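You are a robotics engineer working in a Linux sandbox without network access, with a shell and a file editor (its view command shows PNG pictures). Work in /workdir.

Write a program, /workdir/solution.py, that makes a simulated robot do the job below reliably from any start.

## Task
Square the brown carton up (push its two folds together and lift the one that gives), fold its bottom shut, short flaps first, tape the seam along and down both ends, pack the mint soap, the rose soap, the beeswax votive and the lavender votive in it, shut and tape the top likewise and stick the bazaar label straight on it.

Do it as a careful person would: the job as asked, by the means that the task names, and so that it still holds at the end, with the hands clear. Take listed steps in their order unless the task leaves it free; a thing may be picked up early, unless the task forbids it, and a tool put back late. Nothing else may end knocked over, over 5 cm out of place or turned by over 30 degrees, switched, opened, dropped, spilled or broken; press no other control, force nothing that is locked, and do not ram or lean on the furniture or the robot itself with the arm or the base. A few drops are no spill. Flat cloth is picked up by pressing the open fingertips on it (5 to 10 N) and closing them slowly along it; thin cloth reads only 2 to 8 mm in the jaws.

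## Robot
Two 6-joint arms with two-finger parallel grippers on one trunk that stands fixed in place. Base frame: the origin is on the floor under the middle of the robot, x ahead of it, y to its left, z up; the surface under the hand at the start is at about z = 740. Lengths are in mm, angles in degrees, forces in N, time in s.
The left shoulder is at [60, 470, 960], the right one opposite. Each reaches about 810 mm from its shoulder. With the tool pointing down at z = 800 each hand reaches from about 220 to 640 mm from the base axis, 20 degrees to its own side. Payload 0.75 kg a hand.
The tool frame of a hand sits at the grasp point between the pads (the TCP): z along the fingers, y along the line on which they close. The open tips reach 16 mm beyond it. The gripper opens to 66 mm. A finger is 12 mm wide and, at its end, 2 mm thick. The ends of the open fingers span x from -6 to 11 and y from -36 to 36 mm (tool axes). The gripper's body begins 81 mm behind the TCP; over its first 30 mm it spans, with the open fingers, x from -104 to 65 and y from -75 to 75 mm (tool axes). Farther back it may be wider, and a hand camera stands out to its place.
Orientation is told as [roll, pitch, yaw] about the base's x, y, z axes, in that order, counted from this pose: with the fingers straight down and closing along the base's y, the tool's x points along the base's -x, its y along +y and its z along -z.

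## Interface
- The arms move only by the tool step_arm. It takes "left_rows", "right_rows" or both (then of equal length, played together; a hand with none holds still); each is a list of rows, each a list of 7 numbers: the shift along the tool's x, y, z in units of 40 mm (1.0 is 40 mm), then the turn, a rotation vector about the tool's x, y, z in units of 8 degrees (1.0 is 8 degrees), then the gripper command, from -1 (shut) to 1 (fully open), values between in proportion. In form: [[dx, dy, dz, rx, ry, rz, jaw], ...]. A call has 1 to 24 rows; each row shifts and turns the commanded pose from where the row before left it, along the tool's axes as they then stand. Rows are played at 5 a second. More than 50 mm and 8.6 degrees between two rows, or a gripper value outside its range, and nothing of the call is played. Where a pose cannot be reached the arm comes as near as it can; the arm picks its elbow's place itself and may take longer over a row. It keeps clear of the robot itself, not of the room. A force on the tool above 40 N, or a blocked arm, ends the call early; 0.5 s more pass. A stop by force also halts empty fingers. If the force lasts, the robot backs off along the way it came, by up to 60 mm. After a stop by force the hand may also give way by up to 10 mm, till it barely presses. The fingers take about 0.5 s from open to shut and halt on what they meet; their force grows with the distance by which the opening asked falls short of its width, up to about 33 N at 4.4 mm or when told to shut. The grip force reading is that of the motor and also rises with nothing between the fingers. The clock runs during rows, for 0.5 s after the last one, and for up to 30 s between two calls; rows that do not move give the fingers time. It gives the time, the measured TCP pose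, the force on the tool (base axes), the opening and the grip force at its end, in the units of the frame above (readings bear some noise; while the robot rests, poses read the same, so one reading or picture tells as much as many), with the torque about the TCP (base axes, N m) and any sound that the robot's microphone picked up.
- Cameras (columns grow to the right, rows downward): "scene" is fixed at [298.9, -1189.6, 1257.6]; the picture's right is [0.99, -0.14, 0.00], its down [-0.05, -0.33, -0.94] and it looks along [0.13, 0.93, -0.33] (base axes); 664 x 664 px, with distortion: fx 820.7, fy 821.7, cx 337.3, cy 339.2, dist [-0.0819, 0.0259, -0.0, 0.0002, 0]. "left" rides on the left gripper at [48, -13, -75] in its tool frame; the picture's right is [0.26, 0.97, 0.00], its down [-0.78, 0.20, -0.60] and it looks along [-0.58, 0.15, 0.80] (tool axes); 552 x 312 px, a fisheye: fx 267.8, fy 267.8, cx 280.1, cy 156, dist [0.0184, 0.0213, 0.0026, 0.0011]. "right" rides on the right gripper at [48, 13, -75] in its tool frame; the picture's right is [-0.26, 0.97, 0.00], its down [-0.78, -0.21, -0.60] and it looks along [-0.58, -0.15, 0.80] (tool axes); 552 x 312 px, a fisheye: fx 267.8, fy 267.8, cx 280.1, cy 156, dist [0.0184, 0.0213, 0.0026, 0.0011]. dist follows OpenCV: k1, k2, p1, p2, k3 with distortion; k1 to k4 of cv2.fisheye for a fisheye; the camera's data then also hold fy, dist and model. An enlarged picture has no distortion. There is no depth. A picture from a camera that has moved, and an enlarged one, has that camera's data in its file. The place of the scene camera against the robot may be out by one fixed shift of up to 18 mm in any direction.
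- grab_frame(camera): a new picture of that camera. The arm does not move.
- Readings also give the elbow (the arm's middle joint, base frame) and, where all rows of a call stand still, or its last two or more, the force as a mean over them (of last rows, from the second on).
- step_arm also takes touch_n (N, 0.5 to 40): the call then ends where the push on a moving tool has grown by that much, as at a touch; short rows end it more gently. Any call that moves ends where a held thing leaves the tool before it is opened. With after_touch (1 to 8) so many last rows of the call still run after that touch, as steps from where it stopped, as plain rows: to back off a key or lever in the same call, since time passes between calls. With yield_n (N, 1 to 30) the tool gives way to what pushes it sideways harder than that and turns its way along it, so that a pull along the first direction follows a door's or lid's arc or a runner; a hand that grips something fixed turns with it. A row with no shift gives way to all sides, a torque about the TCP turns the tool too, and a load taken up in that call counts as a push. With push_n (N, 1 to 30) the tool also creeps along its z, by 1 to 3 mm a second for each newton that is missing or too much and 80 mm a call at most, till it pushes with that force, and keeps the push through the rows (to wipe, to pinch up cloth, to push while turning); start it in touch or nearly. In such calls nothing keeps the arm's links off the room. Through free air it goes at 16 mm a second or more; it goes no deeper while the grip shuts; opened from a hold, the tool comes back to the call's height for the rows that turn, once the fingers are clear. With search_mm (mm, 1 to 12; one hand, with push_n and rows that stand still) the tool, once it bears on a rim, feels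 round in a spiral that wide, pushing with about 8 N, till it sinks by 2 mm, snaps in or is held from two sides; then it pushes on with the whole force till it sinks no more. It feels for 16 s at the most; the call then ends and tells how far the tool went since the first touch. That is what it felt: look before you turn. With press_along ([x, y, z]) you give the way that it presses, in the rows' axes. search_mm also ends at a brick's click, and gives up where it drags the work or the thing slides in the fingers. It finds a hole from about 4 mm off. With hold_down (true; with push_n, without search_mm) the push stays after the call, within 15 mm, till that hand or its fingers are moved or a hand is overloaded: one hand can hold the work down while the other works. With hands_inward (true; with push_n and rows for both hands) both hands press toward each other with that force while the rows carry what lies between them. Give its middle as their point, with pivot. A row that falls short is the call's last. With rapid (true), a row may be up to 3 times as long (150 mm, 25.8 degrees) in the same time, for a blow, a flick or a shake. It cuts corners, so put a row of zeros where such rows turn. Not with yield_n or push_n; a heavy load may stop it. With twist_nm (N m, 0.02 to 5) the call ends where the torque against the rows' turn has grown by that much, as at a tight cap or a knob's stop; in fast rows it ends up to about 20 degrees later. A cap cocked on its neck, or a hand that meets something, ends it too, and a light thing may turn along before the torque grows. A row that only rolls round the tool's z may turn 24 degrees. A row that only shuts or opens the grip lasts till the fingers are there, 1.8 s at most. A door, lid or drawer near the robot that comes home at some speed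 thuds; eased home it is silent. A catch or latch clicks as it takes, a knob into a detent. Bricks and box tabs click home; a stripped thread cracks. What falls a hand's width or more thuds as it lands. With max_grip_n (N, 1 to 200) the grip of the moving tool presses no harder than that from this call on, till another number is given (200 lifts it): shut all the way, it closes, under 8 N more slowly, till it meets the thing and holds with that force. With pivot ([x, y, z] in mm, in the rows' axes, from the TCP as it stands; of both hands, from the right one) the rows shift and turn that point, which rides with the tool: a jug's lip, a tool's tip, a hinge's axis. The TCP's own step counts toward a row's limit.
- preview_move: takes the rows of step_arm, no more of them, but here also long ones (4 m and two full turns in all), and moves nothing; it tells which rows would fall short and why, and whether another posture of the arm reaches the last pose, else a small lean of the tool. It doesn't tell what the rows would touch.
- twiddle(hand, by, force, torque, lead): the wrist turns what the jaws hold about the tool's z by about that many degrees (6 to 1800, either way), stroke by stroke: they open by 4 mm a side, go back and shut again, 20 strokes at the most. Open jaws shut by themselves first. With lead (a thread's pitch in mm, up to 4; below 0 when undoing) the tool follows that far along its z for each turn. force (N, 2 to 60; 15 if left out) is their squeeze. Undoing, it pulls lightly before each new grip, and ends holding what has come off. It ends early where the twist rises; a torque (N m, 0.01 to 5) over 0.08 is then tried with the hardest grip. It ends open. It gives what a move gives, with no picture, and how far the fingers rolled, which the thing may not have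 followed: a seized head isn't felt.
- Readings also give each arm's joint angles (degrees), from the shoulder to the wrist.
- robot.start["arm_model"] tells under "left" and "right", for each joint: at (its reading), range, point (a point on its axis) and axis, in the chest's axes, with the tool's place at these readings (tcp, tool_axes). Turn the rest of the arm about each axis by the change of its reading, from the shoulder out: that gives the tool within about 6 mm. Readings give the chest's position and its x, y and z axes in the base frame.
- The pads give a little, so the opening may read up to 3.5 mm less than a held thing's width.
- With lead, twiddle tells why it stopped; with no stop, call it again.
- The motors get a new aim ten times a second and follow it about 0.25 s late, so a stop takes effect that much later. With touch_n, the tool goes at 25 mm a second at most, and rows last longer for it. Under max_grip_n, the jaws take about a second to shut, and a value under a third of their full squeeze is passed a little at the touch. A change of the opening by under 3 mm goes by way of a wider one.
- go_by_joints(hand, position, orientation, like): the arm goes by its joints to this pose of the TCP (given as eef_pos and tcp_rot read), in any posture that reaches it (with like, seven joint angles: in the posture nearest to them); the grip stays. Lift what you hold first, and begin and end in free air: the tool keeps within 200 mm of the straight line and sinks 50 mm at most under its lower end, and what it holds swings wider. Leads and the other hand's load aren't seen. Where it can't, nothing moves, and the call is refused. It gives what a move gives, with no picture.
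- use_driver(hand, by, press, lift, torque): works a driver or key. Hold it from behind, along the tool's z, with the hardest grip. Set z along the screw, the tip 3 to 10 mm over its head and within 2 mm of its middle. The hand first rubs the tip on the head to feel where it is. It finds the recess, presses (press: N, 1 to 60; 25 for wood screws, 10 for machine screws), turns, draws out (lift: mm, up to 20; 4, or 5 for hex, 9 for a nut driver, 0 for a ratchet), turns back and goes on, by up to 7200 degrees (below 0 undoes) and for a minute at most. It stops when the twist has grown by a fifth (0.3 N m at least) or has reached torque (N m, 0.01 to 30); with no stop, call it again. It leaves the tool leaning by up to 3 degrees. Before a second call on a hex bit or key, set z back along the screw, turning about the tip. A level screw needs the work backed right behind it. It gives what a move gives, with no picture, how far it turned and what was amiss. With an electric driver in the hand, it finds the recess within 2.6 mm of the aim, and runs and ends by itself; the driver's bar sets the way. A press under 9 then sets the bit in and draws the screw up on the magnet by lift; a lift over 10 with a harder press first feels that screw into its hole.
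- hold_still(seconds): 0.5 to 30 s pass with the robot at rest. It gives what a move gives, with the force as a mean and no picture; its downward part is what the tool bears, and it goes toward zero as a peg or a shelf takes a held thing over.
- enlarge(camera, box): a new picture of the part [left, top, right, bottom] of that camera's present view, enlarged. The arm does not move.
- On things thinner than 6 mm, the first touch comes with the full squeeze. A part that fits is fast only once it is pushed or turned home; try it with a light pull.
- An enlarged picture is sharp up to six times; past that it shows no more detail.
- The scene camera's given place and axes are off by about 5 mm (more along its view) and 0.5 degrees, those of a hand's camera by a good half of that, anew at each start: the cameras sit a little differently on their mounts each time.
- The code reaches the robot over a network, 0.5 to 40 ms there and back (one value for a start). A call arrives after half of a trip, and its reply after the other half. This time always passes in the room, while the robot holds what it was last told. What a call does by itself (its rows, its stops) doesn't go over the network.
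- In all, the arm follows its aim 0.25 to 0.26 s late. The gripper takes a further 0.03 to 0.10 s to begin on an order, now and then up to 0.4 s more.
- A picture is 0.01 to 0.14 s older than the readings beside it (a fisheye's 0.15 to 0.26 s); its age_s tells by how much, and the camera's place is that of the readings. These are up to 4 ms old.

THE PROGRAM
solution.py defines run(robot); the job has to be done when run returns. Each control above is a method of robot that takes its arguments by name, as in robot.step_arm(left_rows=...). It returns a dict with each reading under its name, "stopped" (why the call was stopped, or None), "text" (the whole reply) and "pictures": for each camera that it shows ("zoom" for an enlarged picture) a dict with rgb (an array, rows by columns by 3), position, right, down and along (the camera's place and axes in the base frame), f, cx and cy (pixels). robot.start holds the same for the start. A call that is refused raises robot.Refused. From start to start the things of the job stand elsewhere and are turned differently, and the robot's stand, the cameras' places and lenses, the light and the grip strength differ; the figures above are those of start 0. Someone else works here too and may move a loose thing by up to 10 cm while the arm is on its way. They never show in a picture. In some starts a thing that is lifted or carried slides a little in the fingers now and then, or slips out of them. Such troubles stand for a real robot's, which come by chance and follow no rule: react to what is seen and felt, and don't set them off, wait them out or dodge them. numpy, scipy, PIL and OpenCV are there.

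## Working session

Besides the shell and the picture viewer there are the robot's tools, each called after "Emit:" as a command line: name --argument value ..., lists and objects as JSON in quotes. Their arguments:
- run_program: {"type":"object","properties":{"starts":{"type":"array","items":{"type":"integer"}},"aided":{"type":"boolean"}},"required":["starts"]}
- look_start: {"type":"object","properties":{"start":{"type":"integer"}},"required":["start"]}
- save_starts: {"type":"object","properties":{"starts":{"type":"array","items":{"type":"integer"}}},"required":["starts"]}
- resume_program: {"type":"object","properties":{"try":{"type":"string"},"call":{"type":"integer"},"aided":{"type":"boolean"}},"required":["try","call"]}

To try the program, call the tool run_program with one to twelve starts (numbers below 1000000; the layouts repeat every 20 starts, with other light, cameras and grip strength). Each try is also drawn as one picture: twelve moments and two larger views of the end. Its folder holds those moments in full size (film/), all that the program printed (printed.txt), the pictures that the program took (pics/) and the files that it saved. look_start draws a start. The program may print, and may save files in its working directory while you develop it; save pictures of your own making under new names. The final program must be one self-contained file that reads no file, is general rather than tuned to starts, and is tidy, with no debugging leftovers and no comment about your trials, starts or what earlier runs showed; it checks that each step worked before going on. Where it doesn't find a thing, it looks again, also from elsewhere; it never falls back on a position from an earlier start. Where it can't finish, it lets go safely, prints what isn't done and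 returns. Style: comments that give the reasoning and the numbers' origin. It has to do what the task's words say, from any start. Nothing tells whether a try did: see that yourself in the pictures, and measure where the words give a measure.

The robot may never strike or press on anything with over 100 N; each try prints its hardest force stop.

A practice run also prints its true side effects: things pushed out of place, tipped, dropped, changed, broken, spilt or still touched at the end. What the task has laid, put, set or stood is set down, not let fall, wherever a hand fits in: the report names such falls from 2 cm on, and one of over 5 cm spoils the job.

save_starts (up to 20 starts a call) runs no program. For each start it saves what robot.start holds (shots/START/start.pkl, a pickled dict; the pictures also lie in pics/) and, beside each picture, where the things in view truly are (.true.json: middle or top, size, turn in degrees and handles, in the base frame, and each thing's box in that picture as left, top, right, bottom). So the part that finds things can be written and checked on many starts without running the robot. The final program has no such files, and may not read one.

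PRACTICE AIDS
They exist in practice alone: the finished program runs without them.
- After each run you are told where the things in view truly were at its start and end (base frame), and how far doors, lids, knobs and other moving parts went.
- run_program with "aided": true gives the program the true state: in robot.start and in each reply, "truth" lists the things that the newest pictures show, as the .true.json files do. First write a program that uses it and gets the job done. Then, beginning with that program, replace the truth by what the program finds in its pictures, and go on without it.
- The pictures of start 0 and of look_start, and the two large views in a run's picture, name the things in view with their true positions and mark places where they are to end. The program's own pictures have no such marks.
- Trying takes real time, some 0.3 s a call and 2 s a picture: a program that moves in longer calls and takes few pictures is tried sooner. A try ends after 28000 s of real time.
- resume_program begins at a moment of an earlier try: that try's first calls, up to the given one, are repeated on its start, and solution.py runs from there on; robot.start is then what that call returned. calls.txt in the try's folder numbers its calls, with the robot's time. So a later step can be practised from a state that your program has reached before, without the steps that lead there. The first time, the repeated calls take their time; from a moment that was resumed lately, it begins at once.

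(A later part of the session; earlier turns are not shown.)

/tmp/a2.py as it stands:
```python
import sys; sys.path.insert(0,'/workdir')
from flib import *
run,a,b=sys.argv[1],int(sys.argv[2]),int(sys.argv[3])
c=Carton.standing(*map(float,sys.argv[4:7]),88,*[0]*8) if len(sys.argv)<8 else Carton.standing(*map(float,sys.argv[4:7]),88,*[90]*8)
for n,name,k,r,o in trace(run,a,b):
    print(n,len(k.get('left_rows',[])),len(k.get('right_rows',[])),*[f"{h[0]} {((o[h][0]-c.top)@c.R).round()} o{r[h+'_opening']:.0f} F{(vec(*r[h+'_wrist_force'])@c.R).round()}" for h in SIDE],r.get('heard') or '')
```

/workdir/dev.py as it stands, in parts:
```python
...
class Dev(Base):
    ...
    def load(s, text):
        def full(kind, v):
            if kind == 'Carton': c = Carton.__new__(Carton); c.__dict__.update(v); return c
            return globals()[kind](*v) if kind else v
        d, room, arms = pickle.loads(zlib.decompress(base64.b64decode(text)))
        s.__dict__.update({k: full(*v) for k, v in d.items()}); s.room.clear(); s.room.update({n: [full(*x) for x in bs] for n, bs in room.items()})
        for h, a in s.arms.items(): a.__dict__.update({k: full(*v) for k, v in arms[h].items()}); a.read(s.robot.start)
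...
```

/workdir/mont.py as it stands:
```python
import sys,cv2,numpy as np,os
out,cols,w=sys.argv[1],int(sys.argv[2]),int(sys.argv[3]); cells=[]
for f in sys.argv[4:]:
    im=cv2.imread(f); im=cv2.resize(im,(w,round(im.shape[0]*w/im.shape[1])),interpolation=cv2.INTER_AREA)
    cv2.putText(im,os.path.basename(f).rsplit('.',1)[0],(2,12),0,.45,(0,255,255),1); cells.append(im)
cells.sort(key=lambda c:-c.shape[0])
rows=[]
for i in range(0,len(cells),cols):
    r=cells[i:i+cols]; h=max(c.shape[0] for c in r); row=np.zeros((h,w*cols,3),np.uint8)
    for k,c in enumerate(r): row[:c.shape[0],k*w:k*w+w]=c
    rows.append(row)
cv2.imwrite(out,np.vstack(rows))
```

Emit:
resume_program --try "080_start9" --call 395 --aided true

```text
start 9: the program ran to its end; ended at 826 s after 44 calls; force stops 1, the hardest at 45 N; side effects: bazaar gun is still touched; picture: runs/081_start9/film.png
truly, at the start (base frame, mm): brown carton middle [346.0, -242.0, 742.0], turned -87.0 degrees; mint soap middle [367.0, 30.0, 753.0], turned -105.0 degrees; brown carton inside top [302.0, -244.0, 818.0], turned -87.0 degrees; rose soap middle [467.0, 64.0, 753.0], turned 93.0 degrees; beeswax votive middle [345.0, 120.0, 758.0], turned -22.0 degrees; lavender votive middle [355.0, -53.0, 758.0], turned 12.0 degrees; bazaar label middle [586.0, -47.0, 815.0], turned -85.0 degrees; brown carton left wall middle [345.0, -207.0, 748.0], turned to 2.0 degrees (shut 90.0, open 0.0); brown carton left bottom flap middle [260.0, -211.0, 748.0], turned to 0.0 degrees (shut 90.0, open 0.0); brown carton left top flap middle [430.0, -203.0, 748.0], turned to 0.0 degrees (shut 90.0, open 0.0); brown carton front bottom flap middle [258.0, -246.0, 742.0], turned to 0.0 degrees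 (shut 90.0, open 0.0); brown carton front top flap middle [435.0, -238.0, 742.0], turned to 0.0 degrees (shut 90.0, open 0.0); brown carton back wall middle [353.0, -392.0, 751.0], turned to 178.0 degrees (shut 90.0, open 0.0); brown carton back bottom flap middle [264.0, -396.0, 751.0], turned to 0.0 degrees (shut 90.0, open 0.0); brown carton back top flap middle [442.0, -388.0, 751.0], turned to 0.0 degrees (shut 90.0, open 0.0); label feeder middle [612.0, -44.0, 777.0], turned -85.0 degrees
truly, at the end (base frame, mm): brown carton middle [219.0, -204.0, 866.0], turned -69.0 degrees; mint soap middle [368.0, 32.0, 753.0], turned -103.0 degrees; brown carton inside top [291.0, -177.0, 911.0], turned -69.0 degrees; rose soap middle [467.0, 64.0, 753.0], turned 93.0 degrees; beeswax votive middle [345.0, 120.0, 758.0], turned -22.0 degrees; lavender votive middle [291.0, 57.0, 758.0], turned 11.0 degrees; bazaar label middle [586.0, -47.0, 815.0], turned -85.0 degrees; brown carton back bottom flap middle [351.0, -161.0, 952.0], turned to 22.2 degrees (shut 90.0, open 0.0); red tape gun middle [244.0, -89.0, 1155.0], turned -50.0 degrees; brown carton back wall middle [365.0, -156.0, 866.0], turned to 92.6 degrees (shut 90.0, open 0.0); brown carton right bottom flap middle [319.0, -248.0, 913.0], turned to 90.3 degrees (shut 90.0, open 0.0); brown carton front bottom flap middle [244.0, -195.0, 945.0], turned to 43.9 degrees (shut 90.0, open 0.0); brown carton left bottom flap middle [265.0, -111.0, 911.0], turned to 92.8 degrees (shut 90.0, open 0.0); brown carton right wall middle [331.0, -285.0, 866.0], turned to 87.4 degrees (shut 90.0, open 0.0); brown carton left wall middle [253.0, -75.0, 866.0], turned to 87.4 degrees (shut 90.0, open 0.0); brown carton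 back top flap middle [365.0, -156.0, 778.0], turned to 0.8 degrees (shut 90.0, open 0.0)
truly, parts that move: brown carton left wall turns from 90 (shut) to 0 (open) degrees: 2 at the start, 2 to 124.2 on the way, 87.4 at the end; brown carton left bottom flap turns from 90 (shut) to 0 (open) degrees: 0 at the start, 0 to 169.8 on the way, 92.8 at the end; brown carton left top flap turns from 90 (shut) to 0 (open) degrees: 0 at the start, 0 to 2.2 on the way, 1.5 at the end; brown carton front bottom flap turns from 90 (shut) to 0 (open) degrees: 0 at the start, -11.5 to 90.6 on the way, 43.9 at the end; brown carton front top flap turns from 90 (shut) to 0 (open) degrees: 0 at the start, -0.6 to 15.7 on the way, 4.9 at the end; brown carton back wall turns from 90 (shut) to 0 (open) degrees: 178 at the start, 55.8 to 178 on the way, 92.6 at the end; brown carton back bottom flap turns from 90 (shut) to 0 (open) degrees: 0 at the start, -6.4 to 52.3 on the way, 22.2 at the end; brown carton back top flap turns from 90 (shut) to 0 (open) degrees: 0 at the start, -1.8 to 6.7 on the way, 0.8 at the end
```

Emit:
run_program --starts '[0,2,5,9,12,13]' --aided true

```text
start 0: the program ran to its end; ended at 732 s after 330 calls; force stops 0; side effects: none; picture: runs/082_start0/film.png
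truly, at the start (base frame, mm): mint soap middle [352.0, 87.0, 753.0], turned 80.0 degrees; brown carton inside top [429.0, -99.0, 818.0], turned -97.0 degrees; rose soap middle [454.0, 107.0, 753.0], turned 168.0 degrees; beeswax votive middle [385.0, 200.0, 758.0], turned 64.0 degrees; lavender votive middle [567.0, 69.0, 758.0], turned 111.0 degrees; bazaar label middle [561.0, 187.0, 815.0], turned -75.0 degrees; brown carton back bottom flap middle [366.0, -242.0, 751.0], turned to 0.0 degrees (shut 90.0, open 0.0); brown carton front bottom flap middle [385.0, -93.0, 742.0], turned to 0.0 degrees (shut 90.0, open 0.0); brown carton left bottom flap middle [393.0, -59.0, 748.0], turned to 0.0 degrees (shut 90.0, open 0.0); brown carton right bottom flap middle [365.0, -277.0, 744.0], turned to -0.0 degrees (shut 90.0, open 0.0); brown carton back wall middle [454.0, -253.0, 751.0], turned to 178.0 degrees (shut 90.0, open 0.0); brown carton left wall middle [477.0, -70.0, 748.0], turned to 2.0 degrees (shut 90.0, open 0.0); brown carton right wall middle [449.0, -288.0, 744.0], turned to 2.0 degrees (shut 90.0, open 0.0); label feeder middle [586.0, 194.0, 777.0], turned -75.0 degrees; brown carton back top flap middle [542.0, -265.0, 751.0], turned to 0.0 degrees (shut 90.0, open 0.0); brown carton left top flap middle [562.0, -81.0, 748.0], turned to 0.0 degrees (shut 90.0, open 0.0)
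truly, at the end (base frame, mm): brown carton middle [304.0, -298.0, 866.0], turned -39.0 degrees; mint soap middle [352.0, 91.0, 753.0], turned 85.0 degrees; brown carton inside top [352.0, -238.0, 911.0], turned -39.0 degrees; rose soap middle [454.0, 107.0, 753.0], turned 168.0 degrees; beeswax votive middle [385.0, 200.0, 758.0], turned 64.0 degrees; lavender votive middle [569.0, 77.0, 758.0], turned 111.0 degrees; bazaar label middle [561.0, 187.0, 815.0], turned -75.0 degrees; brown carton back bottom flap middle [403.0, -186.0, 955.0], turned to 5.6 degrees (shut 90.0, open 0.0); brown carton back wall middle [405.0, -183.0, 866.0], turned to 92.6 degrees (shut 90.0, open 0.0); brown carton left bottom flap middle [296.0, -195.0, 911.0], turned to 92.5 degrees (shut 90.0, open 0.0); brown carton left wall middle [268.0, -170.0, 866.0], turned to 87.4 degrees (shut 90.0, open 0.0); brown carton right bottom flap middle [413.0, -286.0, 912.0], turned to 92.2 degrees (shut 90.0, open 0.0); brown carton back top flap middle [405.0, -183.0, 778.0], turned to 0.2 degrees (shut 90.0, open 0.0); brown carton front bottom flap middle [322.0, -276.0, 942.0], turned to 49.3 degrees (shut 90.0, open 0.0); brown carton right wall middle [441.0, -311.0, 866.0], turned to 87.4 degrees (shut 90.0, open 0.0); brown carton left top flap middle [268.0, -170.0, 781.0], turned to 0.1 degrees (shut 90.0, open 0.0)
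truly, parts that move: brown carton back bottom flap turns from 90 (shut) to 0 (open) degrees: 0 at the start, -4.2 to 16.5 on the way, 5.6 at the end; brown carton front bottom flap turns from 90 (shut) to 0 (open) degrees: 0 at the start, -1.4 to 78.3 on the way, 49.3 at the end; brown carton left bottom flap turns from 90 (shut) to 0 (open) degrees: 0 at the start, 0 to 163.8 on the way, 92.5 at the end; brown carton right bottom flap turns from 90 (shut) to 0 (open) degrees: -0 at the start, -0 to 172 on the way, 92.2 at the end; brown carton back wall turns from 90 (shut) to 0 (open) degrees: 178 at the start, 52.7 to 178 on the way, 92.6 at the end; brown carton left wall turns from 90 (shut) to 0 (open) degrees: 2 at the start, 2 to 127.3 on the way, 87.4 at the end; brown carton right wall turns from 90 (shut) to 0 (open) degrees: 2 at the start, 2 to 127.3 on the way, 87.4 at the end; brown carton back top flap turns from 90 (shut) to 0 (open) degrees: 0 at the start, -1.4 to 1.6 on the way, 0.2 at the end

start 2: the program ran to its end; ended at 371 s after 183 calls; force stops 1, the hardest at 43 N; side effects: bazaar carton right bottom is still touched; bazaar carton front bottom is still touched; picture: runs/082_start2/film.png
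truly, at the start (base frame, mm): mint soap middle [350.0, 62.0, 753.0], turned 69.0 degrees; brown carton inside top [445.0, -126.0, 818.0], turned -109.0 degrees; rose soap middle [384.0, 198.0, 753.0], turned 153.0 degrees; beeswax votive middle [492.0, 93.0, 758.0], turned -67.0 degrees; lavender votive middle [605.0, 75.0, 758.0], turned 20.0 degrees; bazaar label middle [592.0, 201.0, 815.0], turned -86.0 degrees; brown carton front bottom flap middle [403.0, -112.0, 742.0], turned to 0.0 degrees (shut 90.0, open 0.0); brown carton left bottom flap middle [418.0, -80.0, 748.0], turned to 0.0 degrees (shut 90.0, open 0.0); brown carton back bottom flap middle [355.0, -254.0, 751.0], turned to 0.0 degrees (shut 90.0, open 0.0); brown carton left wall middle [498.0, -107.0, 748.0], turned to 2.0 degrees (shut 90.0, open 0.0); brown carton right bottom flap middle [347.0, -288.0, 744.0], turned to -0.0 degrees (shut 90.0, open 0.0); brown carton back wall middle [439.0, -282.0, 751.0], turned to 178.0 degrees (shut 90.0, open 0.0); brown carton right wall middle [428.0, -316.0, 744.0], turned to 2.0 degrees (shut 90.0, open 0.0); brown carton left top flap middle [579.0, -134.0, 748.0], turned to 0.0 degrees (shut 90.0, open 0.0); brown carton front top flap middle [571.0, -169.0, 742.0], turned to 0.0 degrees (shut 90.0, open 0.0); brown carton back top flap middle [523.0, -311.0, 751.0], turned to 0.0 degrees (shut 90.0, open 0.0)
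truly, at the end (base frame, mm): brown carton middle [347.0, -200.0, 866.0], turned -49.0 degrees; mint soap middle [350.0, 62.0, 753.0], turned 69.0 degrees; rose soap middle [384.0, 198.0, 753.0], turned 153.0 degrees; beeswax votive middle [461.0, 134.0, 758.0], turned -53.0 degrees; lavender votive middle [605.0, 75.0, 758.0], turned 20.0 degrees; bazaar label middle [592.0, 201.0, 815.0], turned -86.0 degrees; brown carton right bottom flap middle [458.0, -208.0, 929.0], turned to 65.4 degrees (shut 90.0, open 0.0); brown carton front bottom flap middle [351.0, -196.0, 955.0], turned to 7.8 degrees (shut 90.0, open 0.0); brown carton back bottom flap middle [466.0, -101.0, 955.0], turned to -1.3 degrees (shut 90.0, open 0.0); brown carton right wall middle [480.0, -235.0, 866.0], turned to 88.2 degrees (shut 90.0, open 0.0); brown carton left bottom flap middle [357.0, -96.0, 913.0], turned to 90.0 degrees (shut 90.0, open 0.0); brown carton back wall middle [466.0, -102.0, 866.0], turned to 91.8 degrees (shut 90.0, open 0.0); brown carton left wall middle [333.0, -67.0, 866.0], turned to 88.2 degrees (shut 90.0, open 0.0); brown carton right top flap middle [480.0, -235.0, 781.0], turned to -0.0 degrees (shut 90.0, open 0.0); brown carton front top flap middle [349.0, -198.0, 778.0], turned to 3.8 degrees (shut 90.0, open 0.0); brown carton back top flap middle [465.0, -102.0, 778.0], turned to 0.6 degrees (shut 90.0, open 0.0)
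truly, parts that move: brown carton front bottom flap turns from 90 (shut) to 0 (open) degrees: 0 at the start, -0.7 to 10.2 on the way, 7.8 at the end; brown carton left bottom flap turns from 90 (shut) to 0 (open) degrees: 0 at the start, 0 to 169.6 on the way, 90 at the end; brown carton back bottom flap turns from 90 (shut) to 0 (open) degrees: 0 at the start, -2 to 0 on the way, -1.3 at the end; brown carton left wall turns from 90 (shut) to 0 (open) degrees: 2 at the start, 2 to 130.8 on the way, 88.2 at the end; brown carton right bottom flap turns from 90 (shut) to 0 (open) degrees: -0 at the start, -0 to 65.5 on the way, 65.4 at the end; brown carton back wall turns from 90 (shut) to 0 (open) degrees: 178 at the start, 49.2 to 178 on the way, 91.8 at the end; brown carton right wall turns from 90 (shut) to 0 (open) degrees: 2 at the start, 2 to 130.8 on the way, 88.2 at the end; brown carton left top flap turns from 90 (shut) to 0 (open) degrees: 0 at the start, 0 to 0 on the way, -0 at the end

start 5: the program ran to its end; ended at 760 s after 347 calls; force stops 0; side effects: none; picture: runs/082_start5/film.png
truly, at the start (base frame, mm): brown carton middle [430.0, -169.0, 742.0], turned -91.0 degrees; mint soap middle [305.0, 54.0, 753.0], turned 81.0 degrees; brown carton inside top [386.0, -168.0, 818.0], turned -91.0 degrees; rose soap middle [446.0, 185.0, 753.0], turned 91.0 degrees; beeswax votive middle [422.0, 37.0, 758.0], turned -78.0 degrees; lavender votive middle [557.0, -18.0, 758.0], turned 31.0 degrees; bazaar label middle [574.0, 112.0, 815.0], turned -99.0 degrees; brown carton left bottom flap middle [346.0, -132.0, 748.0], turned to 0.0 degrees (shut 90.0, open 0.0); brown carton front bottom flap middle [341.0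, -167.0, 742.0], turned to 0.0 degrees (shut 90.0, open 0.0); brown carton left wall middle [431.0, -134.0, 748.0], turned to 2.0 degrees (shut 90.0, open 0.0); brown carton back bottom flap middle [338.0, -317.0, 751.0], turned to 0.0 degrees (shut 90.0, open 0.0); brown carton left top flap middle [516.0, -136.0, 748.0], turned to 0.0 degrees (shut 90.0, open 0.0); brown carton back wall middle [426.0, -319.0, 751.0], turned to 178.0 degrees (shut 90.0, open 0.0); brown carton front top flap middle [519.0, -172.0, 742.0], turned to 0.0 degrees (shut 90.0, open 0.0); label feeder middle [599.0, 108.0, 777.0], turned -99.0 degrees; brown carton right bottom flap middle [341.0, -352.0, 744.0], turned to -0.0 degrees (shut 90.0, open 0.0)
truly, at the end (base frame, mm): brown carton middle [302.0, -296.0, 866.0], turned -41.0 degrees; mint soap middle [305.0, 54.0, 753.0], turned 81.0 degrees; brown carton inside top [352.0, -238.0, 911.0], turned -41.0 degrees; rose soap middle [446.0, 185.0, 753.0], turned 91.0 degrees; beeswax votive middle [422.0, 37.0, 758.0], turned -78.0 degrees; lavender votive middle [561.0, 11.0, 758.0], turned 30.0 degrees; bazaar label middle [574.0, 112.0, 815.0], turned -99.0 degrees; brown carton back bottom flap middle [407.0, -185.0, 955.0], turned to 1.5 degrees (shut 90.0, open 0.0); brown carton back wall middle [407.0, -184.0, 866.0], turned to 92.6 degrees (shut 90.0, open 0.0); brown carton left bottom flap middle [298.0, -193.0, 912.0], turned to 91.0 degrees (shut 90.0, open 0.0); brown carton left wall middle [270.0, -167.0, 866.0], turned to 87.4 degrees (shut 90.0, open 0.0); brown carton back top flap middle [407.0, -184.0, 778.0], turned to 0.1 degrees (shut 90.0, open 0.0); brown carton right bottom flap middle [412.0, -287.0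, 912.0], turned to 91.4 degrees (shut 90.0, open 0.0); brown carton front bottom flap middle [321.0, -274.0, 942.0], turned to 50.0 degrees (shut 90.0, open 0.0); brown carton left top flap middle [271.0, -167.0, 781.0], turned to 1.1 degrees (shut 90.0, open 0.0); brown carton right wall middle [440.0, -313.0, 866.0], turned to 87.4 degrees (shut 90.0, open 0.0)
truly, parts that move: brown carton left bottom flap turns from 90 (shut) to 0 (open) degrees: 0 at the start, -0.2 to 167 on the way, 91 at the end; brown carton front bottom flap turns from 90 (shut) to 0 (open) degrees: 0 at the start, -0.7 to 79.5 on the way, 50 at the end; brown carton left wall turns from 90 (shut) to 0 (open) degrees: 2 at the start, 2 to 126.1 on the way, 87.4 at the end; brown carton back bottom flap turns from 90 (shut) to 0 (open) degrees: 0 at the start, -5 to 5.8 on the way, 1.5 at the end; brown carton left top flap turns from 90 (shut) to 0 (open) degrees: 0 at the start, 0 to 1.4 on the way, 1.1 at the end; brown carton back wall turns from 90 (shut) to 0 (open) degrees: 178 at the start, 53.9 to 178 on the way, 92.6 at the end; brown carton front top flap turns from 90 (shut) to 0 (open) degrees: 0 at the start, 0 to 5.3 on the way, 2.4 at the end; brown carton right bottom flap turns from 90 (shut) to 0 (open) degrees: -0 at the start, -0 to 169.1 on the way, 91.4 at the end

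start 9: the program ran to its end; ended at 726 s after 320 calls; force stops 0; side effects: none; picture: runs/082_start9/film.png
truly, at the start (base frame, mm): brown carton middle [346.0, -242.0, 742.0], turned -87.0 degrees; mint soap middle [367.0, 30.0, 753.0], turned -105.0 degrees; brown carton inside top [302.0, -244.0, 818.0], turned -87.0 degrees; rose soap middle [467.0, 64.0, 753.0], turned 93.0 degrees; beeswax votive middle [345.0, 120.0, 758.0], turned -22.0 degrees; lavender votive middle [355.0, -53.0, 758.0], turned 12.0 degrees; bazaar label middle [586.0, -47.0, 815.0], turned -85.0 degrees; brown carton left wall middle [345.0, -207.0, 748.0], turned to 2.0 degrees (shut 90.0, open 0.0); brown carton left bottom flap middle [260.0, -211.0, 748.0], turned to 0.0 degrees (shut 90.0, open 0.0); brown carton left top flap middle [430.0, -203.0, 748.0], turned to 0.0 degrees (shut 90.0, open 0.0); brown carton front bottom flap middle [258.0, -246.0, 742.0], turned to 0.0 degrees (shut 90.0, open 0.0); brown carton front top flap middle [435.0, -238.0, 742.0], turned to 0.0 degrees (shut 90.0, open 0.0); brown carton back wall middle [353.0, -392.0, 751.0], turned to 178.0 degrees (shut 90.0, open 0.0); brown carton back bottom flap middle [264.0, -396.0, 751.0], turned to 0.0 degrees (shut 90.0, open 0.0); brown carton back top flap middle [442.0, -388.0, 751.0], turned to 0.0 degrees (shut 90.0, open 0.0); label feeder middle [612.0, -44.0, 777.0], turned -85.0 degrees
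truly, at the end (base frame, mm): brown carton middle [305.0, -295.0, 866.0], turned -40.0 degrees; mint soap middle [369.0, 33.0, 753.0], turned -101.0 degrees; brown carton inside top [354.0, -237.0, 911.0], turned -40.0 degrees; rose soap middle [467.0, 64.0, 753.0], turned 93.0 degrees; beeswax votive middle [345.0, 120.0, 758.0], turned -22.0 degrees; lavender votive middle [290.0, 57.0, 758.0], turned 10.0 degrees; bazaar label middle [586.0, -47.0, 815.0], turned -85.0 degrees; brown carton back wall middle [409.0, -183.0, 866.0], turned to 92.6 degrees (shut 90.0, open 0.0); brown carton back bottom flap middle [408.0, -183.0, 955.0], turned to 1.5 degrees (shut 90.0, open 0.0); brown carton left bottom flap middle [300.0, -192.0, 912.0], turned to 92.6 degrees (shut 90.0, open 0.0); brown carton left wall middle [272.0, -166.0, 866.0], turned to 87.4 degrees (shut 90.0, open 0.0); brown carton back top flap middle [409.0, -183.0, 778.0], turned to -0.1 degrees (shut 90.0, open 0.0); brown carton right bottom flap middle [414.0, -286.0, 913.0], turned to 90.5 degrees (shut 90.0, open 0.0); brown carton front bottom flap middle [323.0, -274.0, 943.0], turned to 47.9 degrees (shut 90.0, open 0.0); brown carton left top flap middle [272.0, -166.0, 782.0], turned to -0.0 degrees (shut 90.0, open 0.0); brown carton right wall middle [442.0, -311.0, 866.0], turned to 87.4 degrees (shut 90.0, open 0.0)
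truly, parts that move: brown carton left wall turns from 90 (shut) to 0 (open) degrees: 2 at the start, 2 to 125.8 on the way, 87.4 at the end; brown carton left bottom flap turns from 90 (shut) to 0 (open) degrees: 0 at the start, 0 to 165.5 on the way, 92.6 at the end; brown carton left top flap turns from 90 (shut) to 0 (open) degrees: 0 at the start, 0 to 0 on the way, -0 at the end; brown carton front bottom flap turns from 90 (shut) to 0 (open) degrees: 0 at the start, -1.3 to 84.6 on the way, 47.9 at the end; brown carton front top flap turns from 90 (shut) to 0 (open) degrees: 0 at the start, 0 to 13.8 on the way, 0.8 at the end; brown carton back wall turns from 90 (shut) to 0 (open) degrees: 178 at the start, 54.2 to 178 on the way, 92.6 at the end; brown carton back bottom flap turns from 90 (shut) to 0 (open) degrees: 0 at the start, -5.7 to 3.9 on the way, 1.5 at the end; brown carton back top flap turns from 90 (shut) to 0 (open) degrees: 0 at the start, -1.1 to 1.3 on the way, -0.1 at the end

start 12: the program ran to its end; ended at 472 s after 219 calls; force stops 0; side effects: bazaar carton front bottom is still touched; bazaar carton back bottom is still touched; picture: runs/082_start12/film.png
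truly, at the start (base frame, mm): brown carton middle [460.0, -100.0, 742.0], turned -90.0 degrees; mint soap middle [523.0, 79.0, 753.0], turned 117.0 degrees; brown carton inside top [415.0, -100.0, 818.0], turned -90.0 degrees; rose soap middle [494.0, 236.0, 753.0], turned -41.0 degrees; beeswax votive middle [345.0, 150.0, 758.0], turned 126.0 degrees; lavender votive middle [619.0, 51.0, 758.0], turned 103.0 degrees; bazaar label middle [625.0, 170.0, 815.0], turned -90.0 degrees; brown carton left bottom flap middle [375.0, -65.0, 748.0], turned to 0.0 degrees (shut 90.0, open 0.0); brown carton front bottom flap middle [371.0, -100.0, 742.0], turned to 0.0 degrees (shut 90.0, open 0.0); brown carton left wall middle [460.0, -65.0, 748.0], turned to 2.0 degrees (shut 90.0, open 0.0); brown carton back bottom flap middle [371.0, -250.0, 751.0], turned to 0.0 degrees (shut 90.0, open 0.0); brown carton back wall middle [460.0, -250.0, 751.0], turned to 178.0 degrees (shut 90.0, open 0.0); brown carton left top flap middle [545.0, -65.0, 748.0], turned to 0.0 degrees (shut 90.0, open 0.0); brown carton front top flap middle [549.0, -100.0, 742.0], turned to 0.0 degrees (shut 90.0, open 0.0); brown carton back top flap middle [549.0, -250.0, 751.0], turned to 0.0 degrees (shut 90.0, open 0.0); label feeder middle [651.0, 170.0, 777.0], turned -90.0 degrees
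truly, at the end (base frame, mm): brown carton middle [386.0, -222.0, 867.0], turned -52.0 degrees; mint soap middle [525.0, 87.0, 753.0], turned 114.0 degrees; brown carton inside top [447.0, -175.0, 911.0], turned -52.0 degrees; rose soap middle [494.0, 236.0, 753.0], turned -41.0 degrees; beeswax votive middle [345.0, 150.0, 758.0], turned 126.0 degrees; lavender votive middle [381.0, 82.0, 758.0], turned 97.0 degrees; bazaar label middle [625.0, 170.0, 815.0], turned -90.0 degrees; brown carton front bottom flap middle [388.0, -220.0, 955.0], turned to 3.6 degrees (shut 90.0, open 0.0); brown carton back bottom flap middle [511.0, -134.0, 955.0], turned to 1.4 degrees (shut 90.0, open 0.0); brown carton left bottom flap middle [403.0, -120.0, 914.0], turned to 88.4 degrees (shut 90.0, open 0.0); brown carton back wall middle [512.0, -134.0, 866.0], turned to 92.6 degrees (shut 90.0, open 0.0); brown carton left wall middle [381.0, -89.0, 867.0], turned to 87.4 degrees (shut 90.0, open 0.0); brown carton right bottom flap middle [504.0, -248.0, 944.0], turned to 35.6 degrees (shut 90.0, open 0.0); brown carton front top flap middle [386.0, -223.0, 778.0], turned to -1.1 degrees (shut 90.0, open 0.0); brown carton right wall middle [517.0, -267.0, 867.0], turned to 87.4 degrees (shut 90.0, open 0.0); brown carton back top flap middle [511.0, -135.0, 778.0], turned to 1.9 degrees (shut 90.0, open 0.0)
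truly, parts that move: brown carton left bottom flap turns from 90 (shut) to 0 (open) degrees: 0 at the start, 0 to 169.1 on the way, 88.4 at the end; brown carton front bottom flap turns from 90 (shut) to 0 (open) degrees: 0 at the start, -0.4 to 13.7 on the way, 3.6 at the end; brown carton left wall turns from 90 (shut) to 0 (open) degrees: 2 at the start, 2 to 127.2 on the way, 87.4 at the end; brown carton back bottom flap turns from 90 (shut) to 0 (open) degrees: 0 at the start, -2.6 to 1.4 on the way, 1.4 at the end; brown carton back wall turns from 90 (shut) to 0 (open) degrees: 178 at the start, 52.8 to 178 on the way, 92.6 at the end; brown carton left top flap turns from 90 (shut) to 0 (open) degrees: 0 at the start, 0 to 0.7 on the way, 0.6 at the end; brown carton front top flap turns from 90 (shut) to 0 (open) degrees: 0 at the start, -2 to 9.2 on the way, -1.1 at the end; brown carton back top flap turns from 90 (shut) to 0 (open) degrees: 0 at the start, 0 to 3.8 on the way, 1.9 at the end

start 13: the program ran to its end; ended at 790 s after 375 calls; force stops 0; side effects: none; picture: runs/082_start13/film.png
truly, at the start (base frame, mm): brown carton middle [460.0, -50.0, 742.0], turned -90.0 degrees; mint soap middle [413.0, 246.0, 753.0], turned -174.0 degrees; brown carton inside top [415.0, -50.0, 818.0], turned -90.0 degrees; rose soap middle [516.0, 263.0, 753.0], turned -86.0 degrees; beeswax votive middle [401.0, 97.0, 758.0], turned 82.0 degrees; lavender votive middle [643.0, 102.0, 758.0], turned 173.0 degrees; bazaar label middle [625.0, 220.0, 815.0], turned -90.0 degrees; brown carton front bottom flap middle [371.0, -50.0, 742.0], turned to 0.0 degrees (shut 90.0, open 0.0); brown carton left bottom flap middle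 [375.0, -15.0, 748.0], turned to 0.0 degrees (shut 90.0, open 0.0); brown carton back bottom flap middle [371.0, -200.0, 751.0], turned to 0.0 degrees (shut 90.0, open 0.0); brown carton left wall middle [460.0, -15.0, 748.0], turned to 2.0 degrees (shut 90.0, open 0.0); brown carton back wall middle [460.0, -200.0, 751.0], turned to 178.0 degrees (shut 90.0, open 0.0); brown carton right bottom flap middle [375.0, -235.0, 744.0], turned to -0.0 degrees (shut 90.0, open 0.0); label feeder middle [651.0, 220.0, 777.0], turned -90.0 degrees; brown carton right wall middle [460.0, -235.0, 744.0], turned to 2.0 degrees (shut 90.0, open 0.0); brown carton left top flap middle [545.0, -15.0, 748.0], turned to 0.0 degrees (shut 90.0, open 0.0)
truly, at the end (base frame, mm): brown carton middle [302.0, -294.0, 866.0], turned -38.0 degrees; mint soap middle [413.0, 246.0, 753.0], turned -174.0 degrees; brown carton inside top [349.0, -234.0, 911.0], turned -38.0 degrees; rose soap middle [516.0, 263.0, 753.0], turned -86.0 degrees; beeswax votive middle [403.0, 134.0, 758.0], turned 81.0 degrees; lavender votive middle [350.0, 161.0, 758.0], turned 139.0 degrees; bazaar label middle [625.0, 220.0, 815.0], turned -90.0 degrees; brown carton back wall middle [401.0, -177.0, 866.0], turned to 92.6 degrees (shut 90.0, open 0.0); brown carton back bottom flap middle [400.0, -178.0, 955.0], turned to 1.5 degrees (shut 90.0, open 0.0); brown carton left bottom flap middle [292.0, -192.0, 910.0], turned to 94.2 degrees (shut 90.0, open 0.0); brown carton left wall middle [263.0, -167.0, 866.0], turned to 87.4 degrees (shut 90.0, open 0.0); brown carton back top flap middle [401.0, -177.0, 778.0], turned to 1.1 degrees (shut 90.0, open 0.0); brown carton right bottom flap middle [411.0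, -279.0, 912.0], turned to 91.3 degrees (shut 90.0, open 0.0); brown carton front bottom flap middle [320.0, -272.0, 942.0], turned to 49.3 degrees (shut 90.0, open 0.0); brown carton left top flap middle [263.0, -167.0, 781.0], turned to 0.0 degrees (shut 90.0, open 0.0); brown carton right wall middle [440.0, -304.0, 866.0], turned to 87.4 degrees (shut 90.0, open 0.0)
truly, parts that move: brown carton front bottom flap turns from 90 (shut) to 0 (open) degrees: 0 at the start, -0.6 to 86.4 on the way, 49.3 at the end; brown carton left bottom flap turns from 90 (shut) to 0 (open) degrees: 0 at the start, 0 to 164.2 on the way, 94.2 at the end; brown carton back bottom flap turns from 90 (shut) to 0 (open) degrees: 0 at the start, -2.3 to 3.6 on the way, 1.5 at the end; brown carton left wall turns from 90 (shut) to 0 (open) degrees: 2 at the start, 2 to 128.4 on the way, 87.4 at the end; brown carton back wall turns from 90 (shut) to 0 (open) degrees: 178 at the start, 51.6 to 178 on the way, 92.6 at the end; brown carton right bottom flap turns from 90 (shut) to 0 (open) degrees: -0 at the start, -0 to 172 on the way, 91.3 at the end; brown carton right wall turns from 90 (shut) to 0 (open) degrees: 2 at the start, 2 to 128.4 on the way, 87.4 at the end; brown carton left top flap turns from 90 (shut) to 0 (open) degrees: 0 at the start, 0 to 0 on the way, 0 at the end
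```

```bash
cd /workdir; ls -l --time-style=full-iso runs/081_start9/log.txt runs/082_start9/ck* runs/082_start9/log.txt | cut -c30-; for s in 0 2 12 13; do echo "# $s"; grep -A60 "square the carton" runs/082_start$s/log.txt | tail -n +2| cut -c1-130 | grep -v "gap [12] worth"; done; head -12 runs/081_start9/log.txt; cat /tmp/a2.py >/dev/null; grep -n "" runs/081_start9/calls.txt | head -5
```

```text
 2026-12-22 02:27:43.945221902 +0000 runs/081_start9/log.txt
 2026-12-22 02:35:44.345729643 +0000 runs/082_start9/ck_109_2.txt
 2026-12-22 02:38:18.793738823 +0000 runs/082_start9/ck_199_3.txt
 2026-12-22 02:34:12.966029797 +0000 runs/082_start9/ck_48_0.txt
 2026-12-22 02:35:23.349728395 +0000 runs/082_start9/ck_98_1.txt
 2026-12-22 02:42:06.881752382 +0000 runs/082_start9/log.txt
# 0
   [96] see [ 391. -196.  132.   78.    5.   -1.    2.   -0.] 0.9 238
   [118] see [ 388. -200.  130.   84.   28.   -3.    1.   -1.] 0.81 250
   [145] see [ 380. -192.  132.   87.   45.   -0.    2.    0.] 0.88 279
  [149] STOP stopped in row 14 (right hand): the held thing left the tool; the commanded pose
   [153] see [ 379. -183.  133.   86.  126.   -0.    2.   -0.] 0.89 255
   [169] see [ 402. -217.  137.   88.   92.   -5.    9.   -2.] 0.76 210
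   [192] see [ 400. -216.  137.   88.   91.   -6.   53.    0.] 0.8 257
   [202] see [ 412. -227.  138.   89.   92.   -5.   93.   -1.] 0.76 225
[202] t=418 fold the bottom's short flaps | inside nan -43.0 tilt nan walls [87.4, 87.4, 92.6] bottom [92.5, 94.5, -1.2, -1.4] top
   [219] see [ 403. -197.  134.   89.   91.   -7.   92.   -0.] 0.76 234
   [238] see [ 344. -204.  132.   87.   96.   49.   87.    7.] 0.63 182
   [240] see [ 344. -204.  132.   87.   92.   48.   90.    6.] 0.79 297
   [256] see [ 401. -196.  133.   88.   91.   44.   92.    7.] 0.72 194
   [269] see [ 357. -234.  140.   87.   86.   49.   91.    7.] 0.8 155
   [284] see [ 401. -198.  134.   89.   91.   44.   91.    7.] 0.77 208
   [298] see [ 358. -239.  140.   86.   92.   51.   95.    6.] 0.82 159
   [313] see [ 399. -197.  135.   88.   91.   46.   94.    6.] 0.73 202
   [328] see [ 359. -241.  142.   86.   91.   52.   94.    5.] 0.79 151
[328] TROUBLE shut and tape the bottom the long flaps could not be shut
# 2
   [108] see [ 393. -199.  133.   80.    2.   -0.    1.   -2.] 0.9 248
   [135] see [ 387. -187.  136.   86.   30.    1.    1.   -2.] 0.87 288
   [157] see [ 375. -160.  148.   86.   47.    0.    1.   -2.] 0.82 276
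   [166] see [ 367. -151.  150.   87.   94.   -1.    1.   -1.] 0.81 259
  [181] STOP stopped in row 22 (right hand): the force on the tool passed its limit at 43 N (
[181] TROUBLE fold the bottom's short flaps the right hand was stopped: stopped in row 22 (right hand): the force on the tool pass
# 12
   [105] see [ 392. -198.  133.   79.    4.    1.   -1.   -3.] 0.9 250
   [124] see [ 393. -193.  135.   87.   19.    2.   -1.   -5.] 0.93 280
   [144] see [ 387. -171.  147.   87.   46.    2.   -1.   -5.] 0.86 290
   [155] see [ 380. -161.  145.   87.  102.    1.   -1.   -4.] 0.92 283
   [180] see [ 418. -162.  130.   87.   88.    2.   34.   -4.] 0.77 249
   [191] see [323. -47. 132.  88.  87.   0. 108.  -5.] 0.8 206
[191] t=401 fold the bottom's short flaps | inside nan -47.0 tilt nan walls [87.4, 87.4, 92.6] bottom [88.4, 35.6, 1.3, -1.3] top 
   [208] see [ 403. -199.  133.   87.   88.    2.  109.   -3.] 0.78 228
  [217] STOP stopped in row 22 (left hand): the arm was blocked (hand on something outside); 
[217] TROUBLE shut and tape the bottom the left and right hand was stopped: stopped in row 22 (left hand): the arm was blocked (ha
# 13
   [114] see [ 389. -194.  134.   80.    6.   -1.    1.   -0.] 0.83 227
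   [140] see [ 388. -187.  137.   86.   31.   -1.    2.   -0.] 0.8 251
   [161] see [ 377. -162.  149.   86.   47.   -1.    2.   -0.] 0.8 274
  [165] STOP stopped in row 14 (right hand): the held thing left the tool; the commanded pose
   [170] see [ 371. -155.  149.   87.  102.   -2.    1.   -0.] 0.8 240
   [186] see [ 410. -159.  130.   88.   92.    3.   34.   -2.] 0.74 229
   [212] see [ 423. -173.  129.   89.   92.   -0.   23.   -3.] 0.76 224
   [232] see [ 424. -170.  130.   87.   92.   -2.   53.   -1.] 0.82 288
   [242] see [ 437. -185.  129.   89.   91.   -1.   94.   -2.] 0.73 238
[242] t=474 fold the bottom's short flaps | inside nan -51.0 tilt nan walls [87.4, 87.4, 92.6] bottom [92.8, 94.8, 2.2, -1.4] top 
   [261] see [ 401. -195.  133.   88.   91.   -2.   94.   -0.] 0.73 233
   [278] see [ 353. -236.  139.   87.   91.   35.   99.    2.] 0.72 207
   [295] see [ 399. -198.  135.   88.   91.   38.   91.    2.] 0.72 197
   [310] see [ 358. -240.  138.   87.   84.   44.   94.    2.] 0.83 168
   [327] see [ 397. -198.  134.   88.   91.   43.   91.    3.] 0.67 181
   [329] see [ 397. -198.  134.   88.   92.   43.   90.    3.] 0.8 262
   [342] see [ 354. -237.  145.   87.   91.   48.   95.    3.] 0.81 162
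   [360] see [ 397. -196.  134.   88.   91.   46.   91.    3.] 0.69 192
   [373] see [ 352. -237.  143.   87.   84.   50.   91.    2.] 0.86 173
[373] TROUBLE shut and tape the bottom the long flaps could not be shut
   [396]  (90, 0, -60, 0, 3) -> [90.  6. -9.] o 21.6 
   [397]  (90, -3, -60, 0, 3) -> [ 90.   5. -11.] o 21.6 
   [398]  (90, -6, -60, 0, 3) -> [ 90.   5. -12.] o 21.6 
   [399]  (90, -9, -60, 0, 3) -> [ 89.   5. -15.] o 21.6 
   [400]  (90, -12, -60, 0, 3) -> [ 89.   5. -18.] o 21.6 
   [401]  (100, -12, -60, 0, 3) -> [ 97.   6. -19.] o 21.6 
   [402]  (104, -12, -60, 0, 3) -> [ 98.   7. -19.] o 21.6 
   [403]  (108, -12, -60, 0, 3) -> [102.   6. -19.] o 21.6 
   [404]  (112, -12, -60, 0, 3) -> [107.   6. -19.] o 21.6 
   [405]  (116, -12, -60, 0, 3) -> [110.   5. -18.] o 21.6 
   [406]  (120, -12, -60, 0, 3) -> [114.   5. -18.] o 21.6 
   [407]  (124, -12, -60, 0, 3) -> [118.   5. -18.] o 21.6 
1:1 0.1 s grab_frame
2:2 0.2 s grab_frame
3:3 3.5 s step_arm
4:4 5.7 s step_arm
5:5 6.4 s step_arm
```

```bash
cd /workdir; python3 /tmp/a2.py 082_start0 226 234 403 -197 134; python3 /tmp/a2.py 082_start13 268 275 401 -195 133;  grep "bend the" runs/082_start*/log.txt | head -3; python3 - <<'E'
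import pickle,cv2,numpy as np
def views(run):
    f=open(f'runs/{run}/views.pkl','rb')
    try:
        while 1: yield pickle.load(f)
    except EOFError: pass
V={v['n']:np.asarray(v['pic']['rgb'])[...,::-1] for v in views('082_start0')}
print(sorted(V)[-14:])
import glob
fs=sorted(glob.glob('runs/082_start*/film/*.png')); print([f[13:] for f in fs if int(f.split('_')[-1][:-5])>440])
E
grep -n "" runs/082_start0/calls.txt | sed -n '228,236p;262,268p;290,296p;320,326p' | cut -d: -f2 | tr '\n' ';'
```

```text
226 1 0 l [  18. -111.   99.] o0 F[-21.  -1.   2.] r [-114.  240.  116.] o66 F[ 1.  2. -1.] 
227 0 11 l [  18. -111.   99.] o0 F[-19.   1.   2.] r [ 23. 120. 101.] o0 F[-5. -5.  2.] 
228 0 1 l [  18. -111.   99.] o0 F[-17.  -0.   1.] r [ 22. 118.  99.] o0 F[ 2.  4. -2.] 
229 0 1 l [  18. -111.   99.] o0 F[-17.  -0.   1.] r [ 23. 118. 100.] o0 F[ 0.  3. -2.] 
230 24 24 l [  8. -72.  20.] o0 F[ 1. -9.  9.] r [19. 33. 29.] o0 F[ 1. 12.  3.] 
231 20 20 l [ 17. -64.  64.] o0 F[-1. -1. -5.] r [19. 34. 41.] o0 F[-3. -7. -2.] 
232 24 0 l [ 291. -214.  161.] o0 F[-9. -1.  3.] r [19. 34. 42.] o0 F[-2. -5.  1.] 
233 6 0 l [ 369. -237.  158.] o0 F[-9. -1.  3.] r [19. 34. 42.] o0 F[-1. -5.  1.] 
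234 1 0 l [ 370. -237.  157.] o66 F[-6. -0.  1.] r [19. 34. 42.] o0 F[-1. -4.  2.] 
268 0 12 l [  37. -113.  102.] o0 F[-17.  -1.  -0.] r [ 40. 116. 107.] o0 F[-3. -5.  2.] 
269 0 1 l [  37. -113.  102.] o0 F[-17.  -1.   0.] r [ 42. 116. 104.] o0 F[ 4.  5. -3.] 
270 0 1 l [  37. -113.  102.] o0 F[-15.  -2.   1.] r [ 41. 114. 104.] o0 F[ 1.  4. -2.] 
271 24 24 l [ 32. -53.  13.] o0 F[-2. -5.  3.] r [42. 27. 24.] o0 F[1. 7. 4.] 
272 19 19 l [ 37. -66.  67.] o0 F[-2.  1. -6.] r [43. 66. 76.] o0 F[-1. -8. -2.] 
273 12 0 l [ 370. -233.  159.] o0 F[-7. -1.  3.] r [43. 67. 76.] o0 F[-1. -7. -1.] 
274 1 0 l [ 371. -234.  159.] o66 F[-7. -1.  2.] r [43. 67. 76.] o0 F[-2. -6. -1.] 
[217, 219, 235, 238, 240, 253, 256, 269, 281, 284, 298, 310, 313, 328]
['t0/film/09_505s.png', 't0/film/10_626s.png', 't0/film/11_732s.png', 't12/film/10_442s.png', 't12/film/11_472s.png', 't13/film/09_532s.png', 't13/film/10_699s.png', 't13/film/11_790s.png', 't5/film/09_534s.png', 't5/film/10_658s.png', 't5/film/11_760s.png', 't9/film/09_499s.png', 't9/film/10_621s.png', 't9/film/11_726s.png']
228 480.2 s step_arm;229 481.0 s step_arm;230 486.6 s step_arm;231 491.2 s step_arm;232 496.6 s step_arm;233 498.3 s step_arm;234 499.4 s step_arm;235 499.5 s grab_frame;236 505.0 s step_arm;262 568.4 s step_arm;263 571.2 s step_arm;264 571.9 s step_arm;265 577.3 s step_arm;266 580.3 s step_arm;267 585.7 s step_arm;268 586.9 s step_arm;290 639.2 s step_arm;291 641.9 s step_arm;292 642.7 s step_arm;293 643.4 s step_arm;294 648.8 s step_arm;295 651.8 s step_arm;296 657.2 s step_arm;320 711.5 s step_arm;321 714.2 s step_arm;322 715.0 s step_arm;323 715.7 s step_arm;324 721.1 s step_arm;325 724.1 s step_arm;326 729.5 s step_arm;
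```

```bash
cd /workdir; python3 /tmp/a2.py 082_start0 100 142 391 -196 132 | cut -c1-60 | sed 's/ r .*//' | awk '$2>0'; echo; python3 /tmp/a2.py 082_start2 168 181 367 -151 150 | sed 's/l \[.* r \[/r [/'; python3 /tmp/a2.py 082_start12 158 180 380 -161 145 | sed 's/l \[.* r \[/r [/' | awk '$3>0'; python3 mont.py pics/a.png 3 500 runs/082_start2/s*.jpg runs/082_start12/s*.jpg runs/082_start12/film/09*
```

```text
100 4 0 l [ 92.   7. 122.] o0 F[ 8. -5.  1.]
101 1 0 l [ 91.   6. 118.] o0 F[ 9. -6.  2.]
102 1 0 l [ 89.   6. 115.] o0 F[ 9. -6.  2.]
103 3 0 l [89.  5. 90.] o0 F[-2.  1.  3.]
104 1 0 l [89.  5. 88.] o0 F[-2.  0.  4.]
105 1 0 l [89.  5. 86.] o0 F[-2.  2.  4.]
106 1 0 l [89.  5. 83.] o0 F[-0. -1.  4.]
107 1 0 l [89.  5. 83.] o0 F[ 3. -1.  6.]
108 1 0 l [89.  5. 83.] o0 F[ 1. -1.  5.]
109 1 0 l [89.  5. 83.] o0 F[-6.  4.  2.]
110 22 0 l [54. 25. 31.] o0 F[15. -7. 25.]
111 11 0 l [53. 14. 92.] o0 F[-1.  1. -6.]
112 24 0 l [ 330. -262.  143.] o0 F[-9. -1.  2.]
113 4 0 l [ 368. -238.  161.] o0 F[-8. -1.  2.]
114 1 0 l [ 369. -237.  161.] o66 F[-7. -1.  4.]
121 24 0 l [ 71. -83. 136.] o0 F[11. -4.  1.]
122 5 0 l [ 62.  28. 107.] o0 F[10. -4.  1.]
123 1 0 l [ 62.  25. 107.] o0 F[-10.   4.  -2.]
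124 1 0 l [ 63.  23. 102.] o0 F[-11.   6.  -4.]
125 1 0 l [ 62.  22. 103.] o0 F[-2.  1. -6.]
126 3 0 l [63. 23. 84.] o0 F[-2.  1.  2.]
127 1 0 l [63. 23. 80.] o0 F[11. -5.  2.]
128 1 0 l [62. 22. 77.] o0 F[ 6. -3.  1.]
129 1 0 l [62. 22. 75.] o0 F[ 3. -2.  4.]
130 1 0 l [62. 23. 74.] o0 F[-2.  1.  2.]
131 1 0 l [63. 24. 73.] o0 F[-2.  1.  4.]
132 1 0 l [63. 24. 69.] o0 F[-2.  2.  4.]
133 1 0 l [63. 23. 68.] o0 F[-2.  0.  4.]
134 1 0 l [63. 23. 68.] o0 F[-2.  2.  5.]
135 1 0 l [63. 23. 68.] o0 F[-2.  1.  6.]
136 1 0 l [64. 22. 66.] o0 F[-0.  0. -0.]
137 15 0 l [58. 28. -7.] o0 F[ 9. -5. 11.]
138 11 0 l [55. 27. 90.] o0 F[-0.  1. -6.]
139 24 0 l [ 331. -265.  140.] o0 F[-8. -1.  1.]
140 4 0 l [ 369. -237.  157.] o0 F[-9. -2.  2.]
141 1 0 l [ 370. -237.  157.] o66 F[-5. -2.  2.]

168 0 4 r [-98.  17. 116.] o0 F[9. 7. 1.] 
169 0 1 r [-97.  16. 115.] o0 F[-11.  -8.  -3.] 
170 0 1 r [-92.  13. 115.] o0 F[-7. -5. -4.] 
171 0 1 r [-92.  13. 115.] o0 F[-4. -3. -3.] 
172 0 3 r [-92.  14.  91.] o0 F[-2. -0.  4.] 
173 0 1 r [-92.  15.  89.] o0 F[-3. -1.  2.] 
174 0 1 r [-93.  15.  89.] o0 F[7. 6. 1.] 
175 0 1 r [-94.  15.  89.] o0 F[4. 4. 2.] 
176 0 1 r [-94.  14.  87.] o0 F[1. 3. 4.] 
177 0 1 r [-93.  15.  84.] o0 F[-2. -3.  2.] 
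178 0 1 r [-93.  15.  83.] o0 F[-2. -3.  5.] 
179 0 1 r [-93.  15.  83.] o0 F[-2. -2.  7.] 
180 0 1 r [-93.  15.  83.] o0 F[ 1. -0.  4.] 
181 0 22 r [-46.   4.  33.] o0 F[3. 3. 3.] 
158 0 1 r [-98.   0. 114.] o0 F[-2. -1.  1.] 
159 0 1 r [-96.  -2. 112.] o0 F[-11. -11.  -2.] 
160 0 1 r [-96.  -1. 112.] o0 F[-0. -0. -3.] 
161 0 3 r [-97.  -2.  88.] o0 F[-0. -1.  3.] 
162 0 1 r [-96.  -1.  83.] o0 F[-11. -10.  -2.] 
163 0 1 r [-96.  -0.  85.] o0 F[-2. -2. -5.] 
164 0 1 r [-95.  -0.  89.] o0 F[-8. -7. -5.] 
165 0 1 r [-95.   0.  88.] o0 F[-8. -8. -1.] 
166 0 1 r [-95.   1.  85.] o0 F[-4. -3.  2.] 
167 0 1 r [-95.   1.  85.] o0 F[-3. -2.  2.] 
168 0 1 r [-95.   0.  83.] o0 F[-3. -3.  3.] 
169 0 1 r [-95.   0.  83.] o0 F[-3. -1.  3.] 
170 0 1 r [-95.   0.  82.] o0 F[-2. -1.  3.] 
171 0 1 r [-95.   0.  80.] o0 F[5. 7. 6.] 
172 0 1 r [-95.  -0.  81.] o0 F[5. 6. 7.] 
173 0 1 r [-95.  -0.  80.] o0 F[4. 6. 8.] 
174 0 1 r [-95.  -0.  81.] o0 F[-6. -8.  1.] 
175 0 24 r [-48.  -5.  24.] o0 F[-4. -7. 30.] 
176 0 11 r [-52.  -1. 102.] o0 F[-2. -0. -6.] 
178 0 24 r [ -5.  94. 185.] o66 F[ 0. -7.  3.] 
179 0 4 r [ 16.  97. 212.] o66 F[ 2. -6.  3.] 
```

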